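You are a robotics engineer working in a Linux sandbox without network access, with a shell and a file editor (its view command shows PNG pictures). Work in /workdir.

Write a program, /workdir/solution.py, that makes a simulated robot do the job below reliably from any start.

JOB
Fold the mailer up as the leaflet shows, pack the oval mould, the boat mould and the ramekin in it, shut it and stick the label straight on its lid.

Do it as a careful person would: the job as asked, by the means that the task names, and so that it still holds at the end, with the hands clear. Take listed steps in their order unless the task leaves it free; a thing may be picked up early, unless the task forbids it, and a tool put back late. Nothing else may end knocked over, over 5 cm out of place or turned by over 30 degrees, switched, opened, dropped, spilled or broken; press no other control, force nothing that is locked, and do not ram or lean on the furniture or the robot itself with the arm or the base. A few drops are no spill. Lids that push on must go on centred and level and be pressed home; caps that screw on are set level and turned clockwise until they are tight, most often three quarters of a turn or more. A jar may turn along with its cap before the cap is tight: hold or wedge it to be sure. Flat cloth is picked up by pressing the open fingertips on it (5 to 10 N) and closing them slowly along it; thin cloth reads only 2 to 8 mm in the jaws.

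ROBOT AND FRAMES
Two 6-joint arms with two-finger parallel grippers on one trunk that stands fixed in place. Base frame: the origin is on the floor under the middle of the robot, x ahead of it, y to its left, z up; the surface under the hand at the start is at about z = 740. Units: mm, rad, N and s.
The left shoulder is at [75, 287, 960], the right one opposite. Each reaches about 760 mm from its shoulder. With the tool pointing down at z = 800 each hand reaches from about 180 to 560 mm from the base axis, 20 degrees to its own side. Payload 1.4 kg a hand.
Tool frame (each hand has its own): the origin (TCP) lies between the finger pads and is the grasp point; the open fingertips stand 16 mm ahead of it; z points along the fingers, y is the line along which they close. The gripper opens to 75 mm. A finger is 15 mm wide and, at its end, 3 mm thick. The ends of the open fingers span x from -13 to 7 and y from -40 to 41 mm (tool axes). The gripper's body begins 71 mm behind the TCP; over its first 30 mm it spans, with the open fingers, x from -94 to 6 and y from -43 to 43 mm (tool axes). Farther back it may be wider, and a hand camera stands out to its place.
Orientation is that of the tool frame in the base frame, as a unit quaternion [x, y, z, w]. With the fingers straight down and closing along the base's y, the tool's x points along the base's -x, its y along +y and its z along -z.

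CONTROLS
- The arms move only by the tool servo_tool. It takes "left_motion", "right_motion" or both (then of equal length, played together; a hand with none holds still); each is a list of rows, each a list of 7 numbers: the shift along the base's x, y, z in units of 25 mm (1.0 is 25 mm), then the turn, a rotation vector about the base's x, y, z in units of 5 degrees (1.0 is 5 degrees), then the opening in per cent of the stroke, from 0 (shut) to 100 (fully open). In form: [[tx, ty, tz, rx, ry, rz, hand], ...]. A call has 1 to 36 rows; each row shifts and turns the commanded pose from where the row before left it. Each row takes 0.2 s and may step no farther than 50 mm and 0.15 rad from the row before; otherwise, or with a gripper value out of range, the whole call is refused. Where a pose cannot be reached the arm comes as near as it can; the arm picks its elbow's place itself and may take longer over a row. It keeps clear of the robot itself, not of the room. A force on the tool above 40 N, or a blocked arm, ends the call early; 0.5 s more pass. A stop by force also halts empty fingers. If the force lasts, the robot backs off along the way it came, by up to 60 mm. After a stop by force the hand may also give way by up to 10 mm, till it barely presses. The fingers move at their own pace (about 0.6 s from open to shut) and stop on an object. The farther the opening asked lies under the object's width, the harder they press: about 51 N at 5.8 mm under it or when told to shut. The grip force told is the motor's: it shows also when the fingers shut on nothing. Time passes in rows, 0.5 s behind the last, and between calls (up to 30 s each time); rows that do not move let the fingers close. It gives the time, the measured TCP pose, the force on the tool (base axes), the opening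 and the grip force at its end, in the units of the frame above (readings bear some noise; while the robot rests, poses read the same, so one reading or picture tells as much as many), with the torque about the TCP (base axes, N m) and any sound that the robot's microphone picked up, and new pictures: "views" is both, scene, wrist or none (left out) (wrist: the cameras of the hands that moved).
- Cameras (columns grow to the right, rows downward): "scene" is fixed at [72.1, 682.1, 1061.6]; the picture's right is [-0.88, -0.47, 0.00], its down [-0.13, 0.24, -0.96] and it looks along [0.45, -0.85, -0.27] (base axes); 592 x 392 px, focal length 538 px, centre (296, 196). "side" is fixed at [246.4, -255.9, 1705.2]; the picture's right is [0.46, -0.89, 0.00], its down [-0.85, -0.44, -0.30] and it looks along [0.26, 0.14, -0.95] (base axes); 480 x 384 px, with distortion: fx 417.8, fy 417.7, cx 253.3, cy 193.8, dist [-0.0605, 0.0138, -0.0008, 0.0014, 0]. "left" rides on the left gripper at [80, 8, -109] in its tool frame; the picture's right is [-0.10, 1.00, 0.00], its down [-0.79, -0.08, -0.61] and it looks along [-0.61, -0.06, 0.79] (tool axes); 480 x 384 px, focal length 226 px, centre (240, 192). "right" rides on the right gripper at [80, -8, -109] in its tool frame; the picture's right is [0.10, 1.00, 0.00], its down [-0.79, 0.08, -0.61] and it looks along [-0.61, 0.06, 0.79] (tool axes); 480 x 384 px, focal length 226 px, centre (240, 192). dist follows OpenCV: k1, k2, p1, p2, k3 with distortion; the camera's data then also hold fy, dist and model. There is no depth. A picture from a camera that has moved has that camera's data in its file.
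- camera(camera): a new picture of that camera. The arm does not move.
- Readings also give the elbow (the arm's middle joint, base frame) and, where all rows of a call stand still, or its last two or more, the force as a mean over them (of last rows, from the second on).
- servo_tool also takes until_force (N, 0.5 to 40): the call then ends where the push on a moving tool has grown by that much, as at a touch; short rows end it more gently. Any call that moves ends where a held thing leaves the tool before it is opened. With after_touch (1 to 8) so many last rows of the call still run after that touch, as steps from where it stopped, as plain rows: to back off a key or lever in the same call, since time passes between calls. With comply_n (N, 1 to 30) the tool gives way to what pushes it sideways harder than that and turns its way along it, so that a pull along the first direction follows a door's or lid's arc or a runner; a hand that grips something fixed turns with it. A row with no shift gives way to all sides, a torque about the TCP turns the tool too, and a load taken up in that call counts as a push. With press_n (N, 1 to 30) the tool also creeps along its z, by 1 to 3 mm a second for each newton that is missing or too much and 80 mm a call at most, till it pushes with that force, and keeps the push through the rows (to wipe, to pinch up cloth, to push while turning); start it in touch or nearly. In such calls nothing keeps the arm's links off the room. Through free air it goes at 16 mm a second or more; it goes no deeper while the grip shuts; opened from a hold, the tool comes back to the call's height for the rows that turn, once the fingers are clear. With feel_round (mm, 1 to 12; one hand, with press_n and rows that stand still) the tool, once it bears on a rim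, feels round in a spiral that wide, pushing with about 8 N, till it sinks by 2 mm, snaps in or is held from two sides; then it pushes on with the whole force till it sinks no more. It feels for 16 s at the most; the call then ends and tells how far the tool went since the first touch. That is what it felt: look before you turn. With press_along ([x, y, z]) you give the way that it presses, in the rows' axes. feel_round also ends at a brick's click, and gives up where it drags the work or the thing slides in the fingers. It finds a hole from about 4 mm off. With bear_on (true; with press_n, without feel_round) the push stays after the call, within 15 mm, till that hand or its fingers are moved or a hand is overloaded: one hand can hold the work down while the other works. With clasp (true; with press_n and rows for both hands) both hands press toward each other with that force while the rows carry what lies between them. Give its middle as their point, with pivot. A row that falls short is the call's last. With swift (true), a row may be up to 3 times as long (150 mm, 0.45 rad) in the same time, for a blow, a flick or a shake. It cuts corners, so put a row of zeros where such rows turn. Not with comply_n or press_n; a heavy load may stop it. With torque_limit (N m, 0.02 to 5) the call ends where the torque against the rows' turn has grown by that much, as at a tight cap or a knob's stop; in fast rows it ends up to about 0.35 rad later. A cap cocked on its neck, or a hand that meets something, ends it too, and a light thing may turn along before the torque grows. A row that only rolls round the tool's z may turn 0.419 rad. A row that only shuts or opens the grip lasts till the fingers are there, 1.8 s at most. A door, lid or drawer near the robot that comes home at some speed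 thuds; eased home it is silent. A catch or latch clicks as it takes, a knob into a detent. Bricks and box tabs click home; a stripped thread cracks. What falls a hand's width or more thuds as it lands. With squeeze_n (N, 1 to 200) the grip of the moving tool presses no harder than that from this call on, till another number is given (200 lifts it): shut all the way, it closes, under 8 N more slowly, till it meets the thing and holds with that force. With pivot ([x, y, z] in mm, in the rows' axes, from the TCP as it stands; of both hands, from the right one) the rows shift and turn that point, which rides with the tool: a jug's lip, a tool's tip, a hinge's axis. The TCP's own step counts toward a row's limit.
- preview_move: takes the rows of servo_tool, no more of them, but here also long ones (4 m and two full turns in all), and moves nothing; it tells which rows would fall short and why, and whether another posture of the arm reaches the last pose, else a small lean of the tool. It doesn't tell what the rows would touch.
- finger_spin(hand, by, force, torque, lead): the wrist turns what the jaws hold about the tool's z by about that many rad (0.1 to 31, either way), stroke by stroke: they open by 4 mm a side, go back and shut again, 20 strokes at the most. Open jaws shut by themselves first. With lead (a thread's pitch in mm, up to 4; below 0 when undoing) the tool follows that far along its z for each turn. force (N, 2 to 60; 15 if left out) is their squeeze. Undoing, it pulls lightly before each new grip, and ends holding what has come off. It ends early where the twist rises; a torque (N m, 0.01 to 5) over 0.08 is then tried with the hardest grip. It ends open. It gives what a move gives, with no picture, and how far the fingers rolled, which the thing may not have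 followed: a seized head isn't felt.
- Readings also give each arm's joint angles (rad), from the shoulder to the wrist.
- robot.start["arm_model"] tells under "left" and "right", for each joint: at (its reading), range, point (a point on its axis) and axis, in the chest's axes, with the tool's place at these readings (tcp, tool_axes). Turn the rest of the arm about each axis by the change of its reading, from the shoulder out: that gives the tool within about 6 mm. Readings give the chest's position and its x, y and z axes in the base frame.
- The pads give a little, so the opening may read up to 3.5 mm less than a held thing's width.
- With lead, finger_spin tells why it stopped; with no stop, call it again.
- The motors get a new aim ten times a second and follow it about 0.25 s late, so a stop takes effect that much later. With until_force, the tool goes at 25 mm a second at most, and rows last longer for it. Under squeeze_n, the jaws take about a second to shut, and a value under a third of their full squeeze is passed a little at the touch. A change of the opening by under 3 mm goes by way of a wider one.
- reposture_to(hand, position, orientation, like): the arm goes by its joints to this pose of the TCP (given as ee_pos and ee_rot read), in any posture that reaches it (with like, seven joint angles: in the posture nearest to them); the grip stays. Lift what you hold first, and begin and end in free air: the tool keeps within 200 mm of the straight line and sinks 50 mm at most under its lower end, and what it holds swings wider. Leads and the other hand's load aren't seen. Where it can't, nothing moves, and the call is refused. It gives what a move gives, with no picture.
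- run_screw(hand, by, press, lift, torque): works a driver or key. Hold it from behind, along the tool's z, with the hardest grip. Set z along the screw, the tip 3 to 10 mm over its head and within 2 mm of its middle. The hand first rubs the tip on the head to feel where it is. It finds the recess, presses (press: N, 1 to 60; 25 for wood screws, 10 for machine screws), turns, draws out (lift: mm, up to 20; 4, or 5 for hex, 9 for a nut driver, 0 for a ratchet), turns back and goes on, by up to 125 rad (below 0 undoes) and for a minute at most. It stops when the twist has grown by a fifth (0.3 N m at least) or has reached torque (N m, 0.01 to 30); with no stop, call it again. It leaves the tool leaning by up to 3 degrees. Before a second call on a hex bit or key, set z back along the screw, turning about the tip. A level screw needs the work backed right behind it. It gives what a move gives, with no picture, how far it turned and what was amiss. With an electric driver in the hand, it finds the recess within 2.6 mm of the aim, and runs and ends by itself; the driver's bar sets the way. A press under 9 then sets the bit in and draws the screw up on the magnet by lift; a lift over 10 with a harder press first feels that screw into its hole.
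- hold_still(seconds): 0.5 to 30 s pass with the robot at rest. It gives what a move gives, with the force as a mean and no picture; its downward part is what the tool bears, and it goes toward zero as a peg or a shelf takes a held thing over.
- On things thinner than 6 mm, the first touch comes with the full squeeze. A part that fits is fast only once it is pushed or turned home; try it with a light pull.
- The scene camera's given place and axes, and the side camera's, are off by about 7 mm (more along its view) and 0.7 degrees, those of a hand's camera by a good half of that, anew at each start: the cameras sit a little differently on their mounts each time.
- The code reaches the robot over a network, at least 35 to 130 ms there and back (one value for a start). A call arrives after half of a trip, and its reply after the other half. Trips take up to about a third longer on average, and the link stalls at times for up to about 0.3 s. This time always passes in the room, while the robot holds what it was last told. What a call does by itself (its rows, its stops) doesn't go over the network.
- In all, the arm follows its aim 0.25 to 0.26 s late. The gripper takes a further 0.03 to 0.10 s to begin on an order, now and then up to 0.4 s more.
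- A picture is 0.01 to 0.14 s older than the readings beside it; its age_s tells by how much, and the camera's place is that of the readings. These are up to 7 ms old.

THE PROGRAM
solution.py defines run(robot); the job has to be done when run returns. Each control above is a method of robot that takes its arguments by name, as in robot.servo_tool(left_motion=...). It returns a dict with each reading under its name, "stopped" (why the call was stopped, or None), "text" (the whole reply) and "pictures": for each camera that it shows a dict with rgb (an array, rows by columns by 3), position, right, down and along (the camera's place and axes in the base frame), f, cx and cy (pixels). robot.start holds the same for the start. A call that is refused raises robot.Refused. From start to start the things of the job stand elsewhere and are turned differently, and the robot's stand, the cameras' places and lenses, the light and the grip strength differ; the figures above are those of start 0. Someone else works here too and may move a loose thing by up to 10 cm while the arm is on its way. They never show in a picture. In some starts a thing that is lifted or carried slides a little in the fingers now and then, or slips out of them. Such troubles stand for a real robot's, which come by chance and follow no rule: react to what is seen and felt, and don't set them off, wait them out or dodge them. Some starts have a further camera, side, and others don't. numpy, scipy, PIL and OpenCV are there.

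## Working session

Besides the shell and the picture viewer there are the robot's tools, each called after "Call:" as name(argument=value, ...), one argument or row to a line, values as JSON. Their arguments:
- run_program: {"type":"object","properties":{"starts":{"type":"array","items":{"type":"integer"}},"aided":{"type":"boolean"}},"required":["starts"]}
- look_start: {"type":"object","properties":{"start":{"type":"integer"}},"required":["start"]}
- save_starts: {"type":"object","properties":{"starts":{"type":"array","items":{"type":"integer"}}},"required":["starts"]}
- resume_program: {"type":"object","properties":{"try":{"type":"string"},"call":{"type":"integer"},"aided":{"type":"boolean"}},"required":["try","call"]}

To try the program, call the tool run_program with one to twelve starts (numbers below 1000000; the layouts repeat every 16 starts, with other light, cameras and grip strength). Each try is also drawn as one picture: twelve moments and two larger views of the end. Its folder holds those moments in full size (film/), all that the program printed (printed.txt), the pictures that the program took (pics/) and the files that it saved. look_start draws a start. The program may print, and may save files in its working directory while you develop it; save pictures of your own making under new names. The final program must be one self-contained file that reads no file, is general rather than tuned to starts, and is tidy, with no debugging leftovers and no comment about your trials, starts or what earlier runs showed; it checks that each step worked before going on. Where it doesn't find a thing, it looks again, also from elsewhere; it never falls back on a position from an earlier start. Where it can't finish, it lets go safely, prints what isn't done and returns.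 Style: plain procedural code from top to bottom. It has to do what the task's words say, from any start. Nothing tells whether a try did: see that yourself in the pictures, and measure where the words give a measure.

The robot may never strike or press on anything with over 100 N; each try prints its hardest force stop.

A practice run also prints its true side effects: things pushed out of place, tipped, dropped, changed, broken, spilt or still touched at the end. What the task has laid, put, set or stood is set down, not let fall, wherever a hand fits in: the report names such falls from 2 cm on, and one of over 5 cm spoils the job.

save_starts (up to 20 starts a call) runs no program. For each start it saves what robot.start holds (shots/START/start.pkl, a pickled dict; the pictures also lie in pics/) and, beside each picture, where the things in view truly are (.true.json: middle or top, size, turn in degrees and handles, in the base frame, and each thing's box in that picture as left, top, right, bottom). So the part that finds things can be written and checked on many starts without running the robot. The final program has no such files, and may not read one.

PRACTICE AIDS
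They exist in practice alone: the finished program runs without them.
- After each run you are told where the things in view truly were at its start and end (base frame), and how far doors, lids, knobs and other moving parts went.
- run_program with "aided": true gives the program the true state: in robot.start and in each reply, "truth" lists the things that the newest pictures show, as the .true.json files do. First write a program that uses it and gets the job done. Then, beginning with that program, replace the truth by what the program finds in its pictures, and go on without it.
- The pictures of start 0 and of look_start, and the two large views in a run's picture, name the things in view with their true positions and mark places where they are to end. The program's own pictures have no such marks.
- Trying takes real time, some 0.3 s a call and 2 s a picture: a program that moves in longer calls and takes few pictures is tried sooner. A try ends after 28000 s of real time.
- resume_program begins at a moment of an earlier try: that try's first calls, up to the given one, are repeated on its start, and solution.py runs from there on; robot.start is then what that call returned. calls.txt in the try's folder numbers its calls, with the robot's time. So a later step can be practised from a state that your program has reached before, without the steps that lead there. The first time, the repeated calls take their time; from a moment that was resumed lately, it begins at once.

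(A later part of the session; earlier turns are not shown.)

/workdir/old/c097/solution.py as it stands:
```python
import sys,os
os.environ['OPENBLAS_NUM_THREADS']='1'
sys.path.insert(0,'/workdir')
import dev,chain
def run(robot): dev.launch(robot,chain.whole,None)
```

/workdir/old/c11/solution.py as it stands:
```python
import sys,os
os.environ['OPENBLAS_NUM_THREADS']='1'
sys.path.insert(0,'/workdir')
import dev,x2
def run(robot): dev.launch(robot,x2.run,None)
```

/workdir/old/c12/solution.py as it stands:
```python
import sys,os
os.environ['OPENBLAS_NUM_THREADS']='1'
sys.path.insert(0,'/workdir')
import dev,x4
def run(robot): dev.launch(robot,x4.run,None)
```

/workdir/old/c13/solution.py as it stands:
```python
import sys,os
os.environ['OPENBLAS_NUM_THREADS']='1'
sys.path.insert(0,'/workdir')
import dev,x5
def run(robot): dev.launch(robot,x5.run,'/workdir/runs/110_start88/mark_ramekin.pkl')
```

View /workdir/check_194b.png

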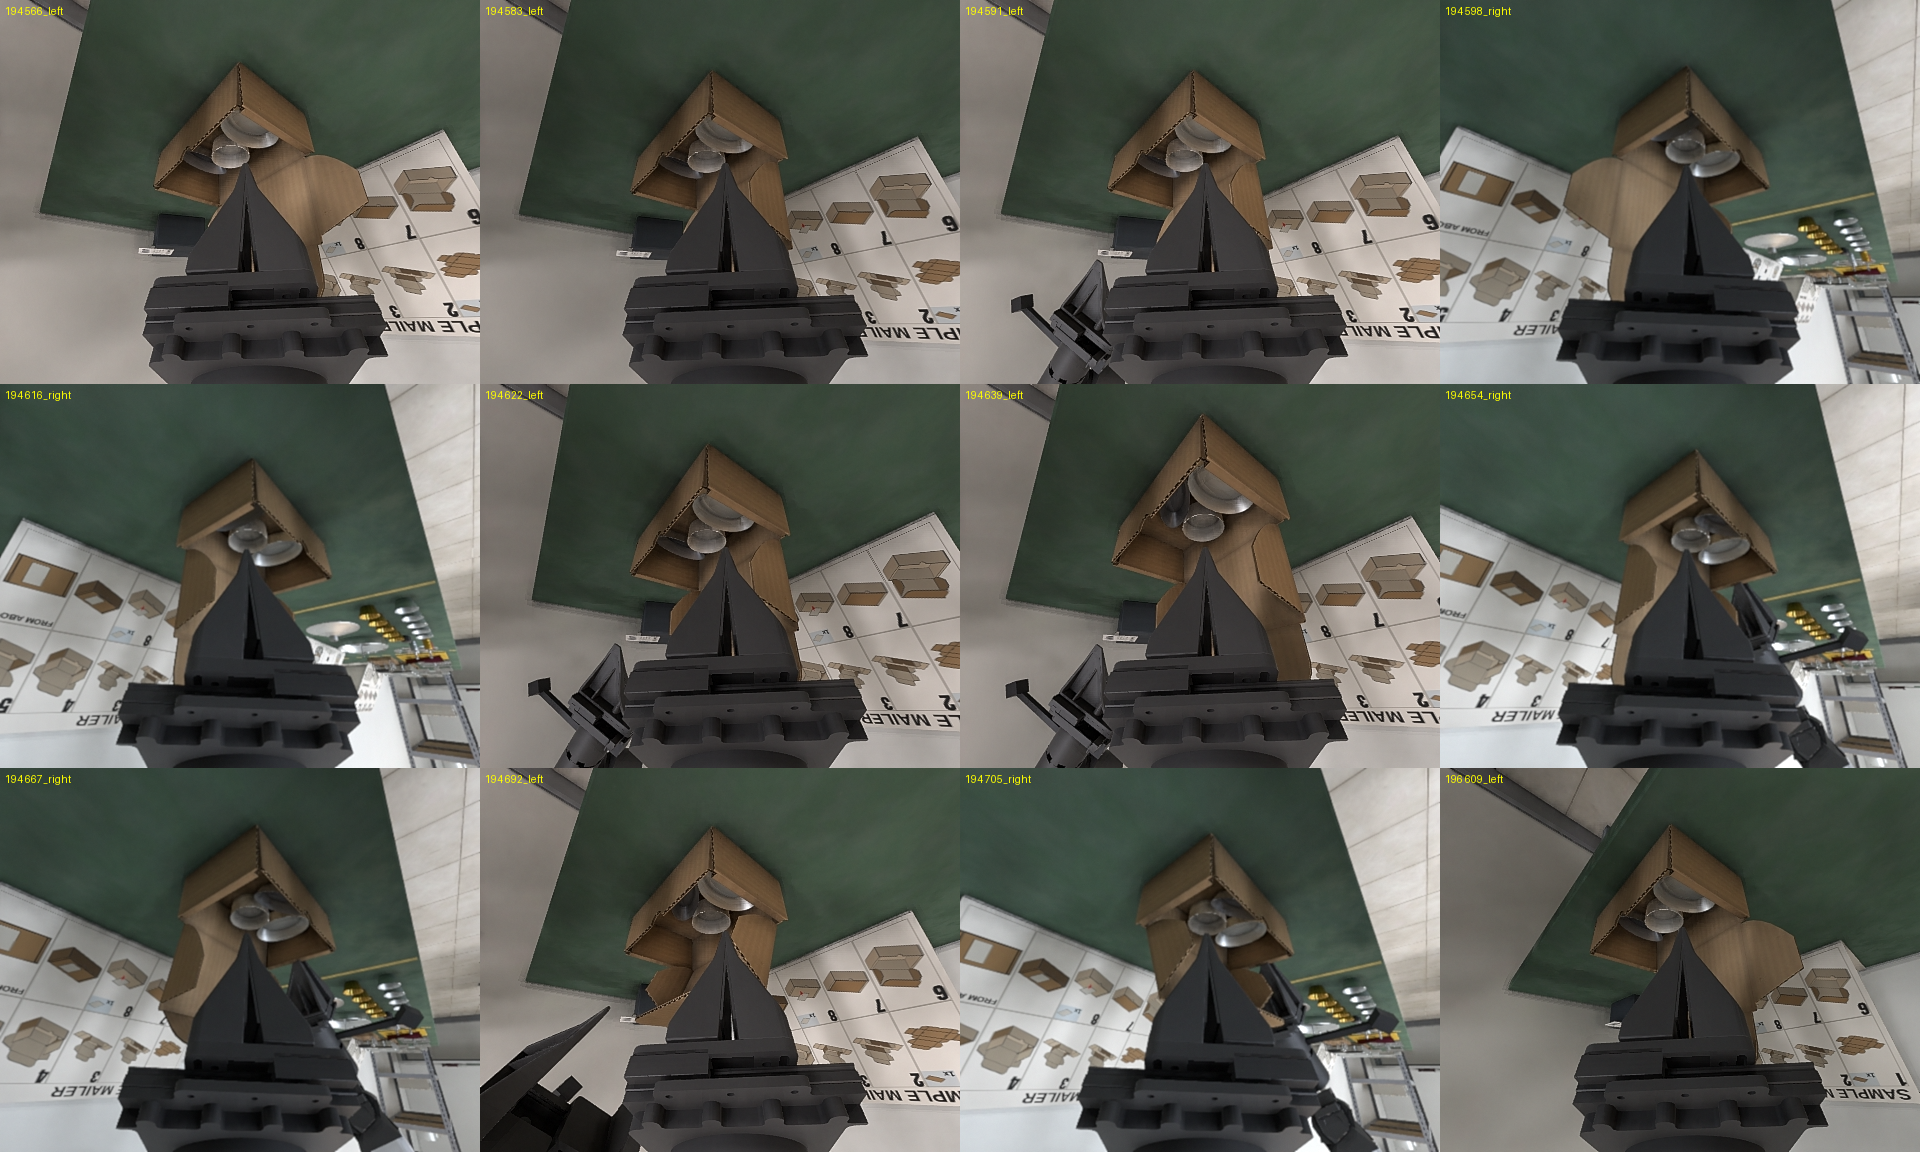

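```bash
cd /workdir && python3 -c "
from PIL import Image, ImageDraw
import glob
ds=sorted(glob.glob('runs/122_start*'))+sorted(glob.glob('runs/123_start*'))
W=Image.new('RGB',(320*6,300*4))
for i,d in enumerate(ds):
    f=sorted(glob.glob(d+'/pics/*.png'))[-1]
    im=Image.open(f).convert('RGB').crop((120,15,360,240)).resize((320,300),Image.LANCZOS)
    ImageDraw.Draw(im).text((5,5),d[-3:],fill=(255,255,0))
    W.paste(im,(320*(i%6),300*(i//6)))
W.save('ends_122_123.png')
"; cmp solution.py runs/123_start190/solution.py && cmp solution.py runs/122_start166/solution.py && echo unchanged; grep -nE "open\(|pickle|truth|imread|imwrite|np\.load|\.save\(" solution.py | grep -v reopen; grep -nE "^(import|from) " solution.py
```

```text
unchanged
7:from contextlib import suppress
9:import cv2
10:import numpy as np
11:from scipy.ndimage import map_coordinates
12:from scipy.spatial.transform import Rotation as Rot
```

View /workdir/ends_122_123.png

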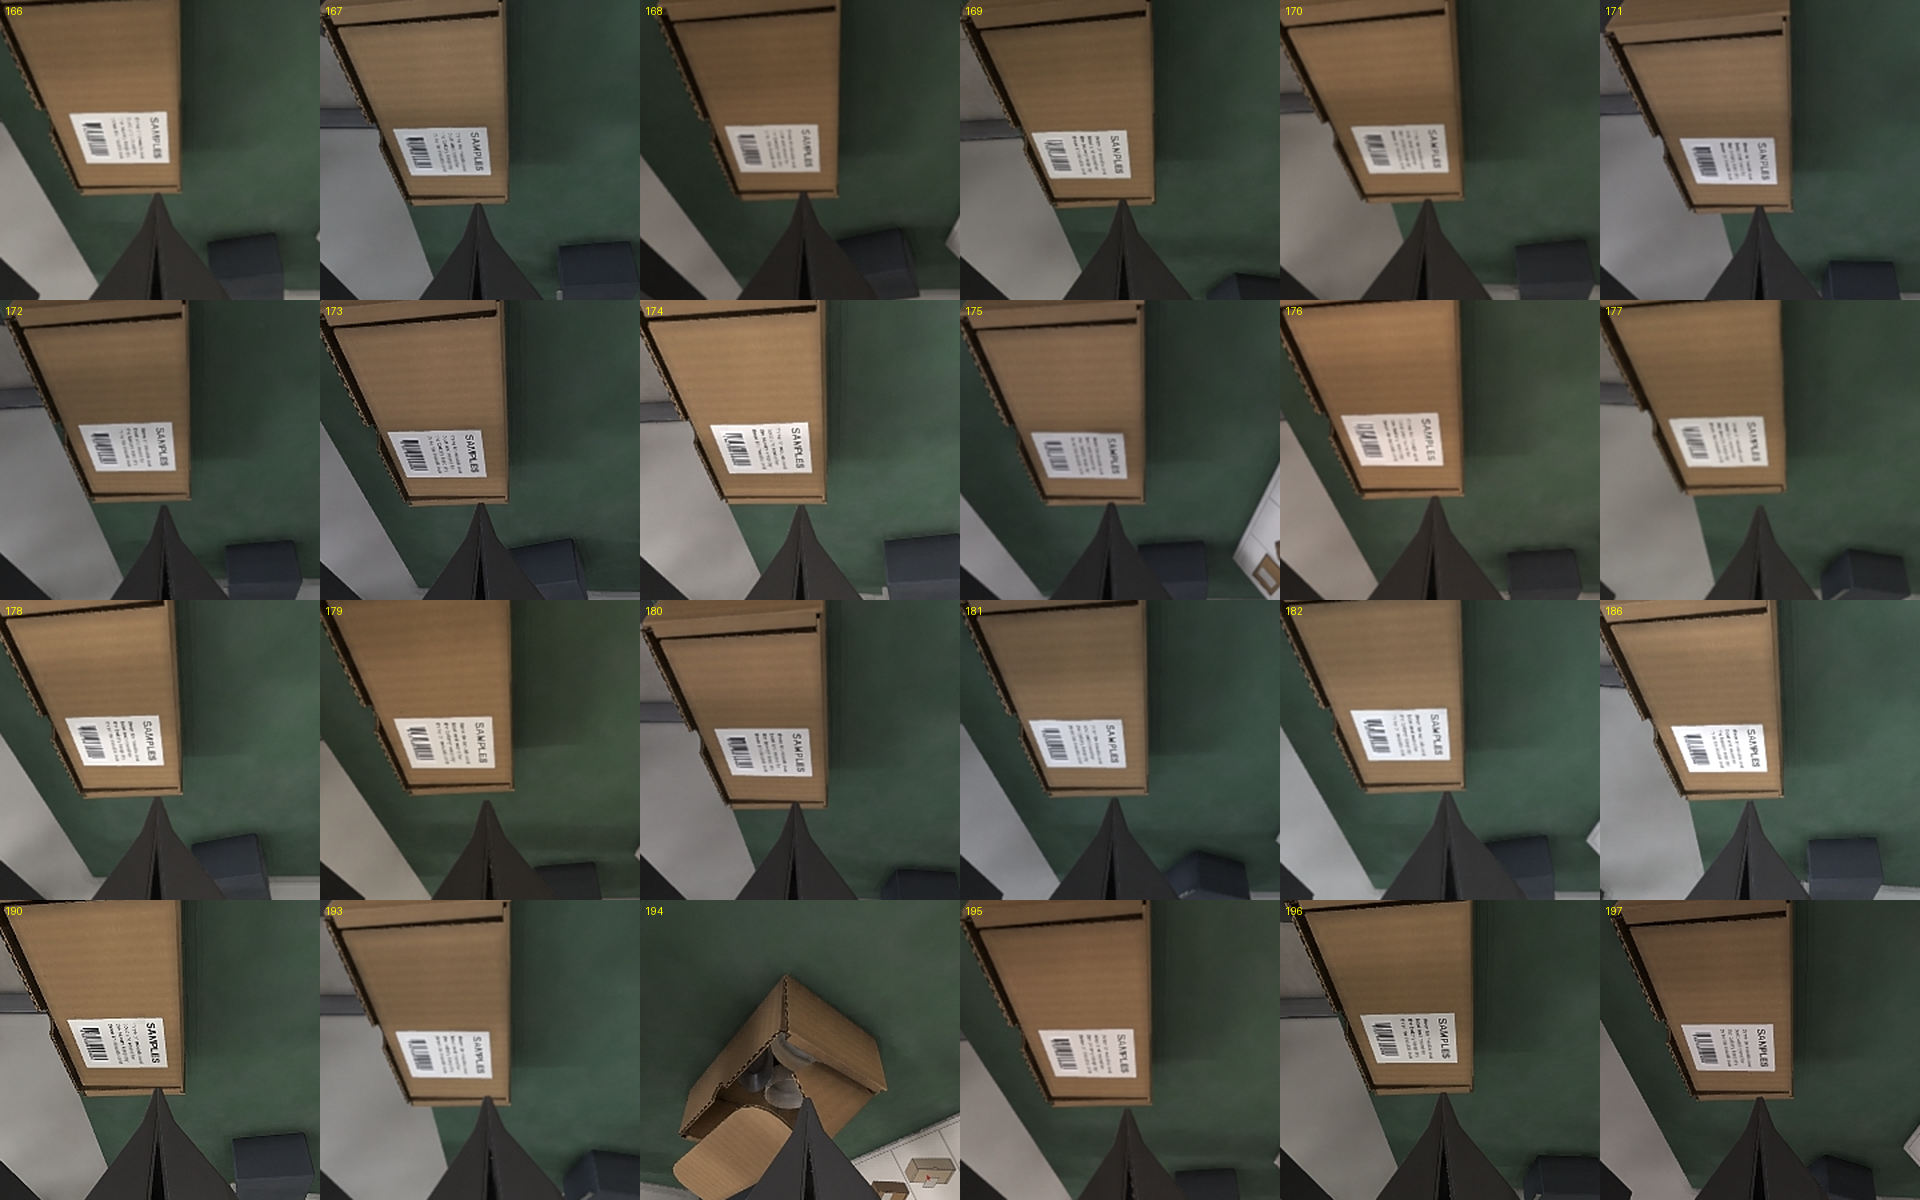

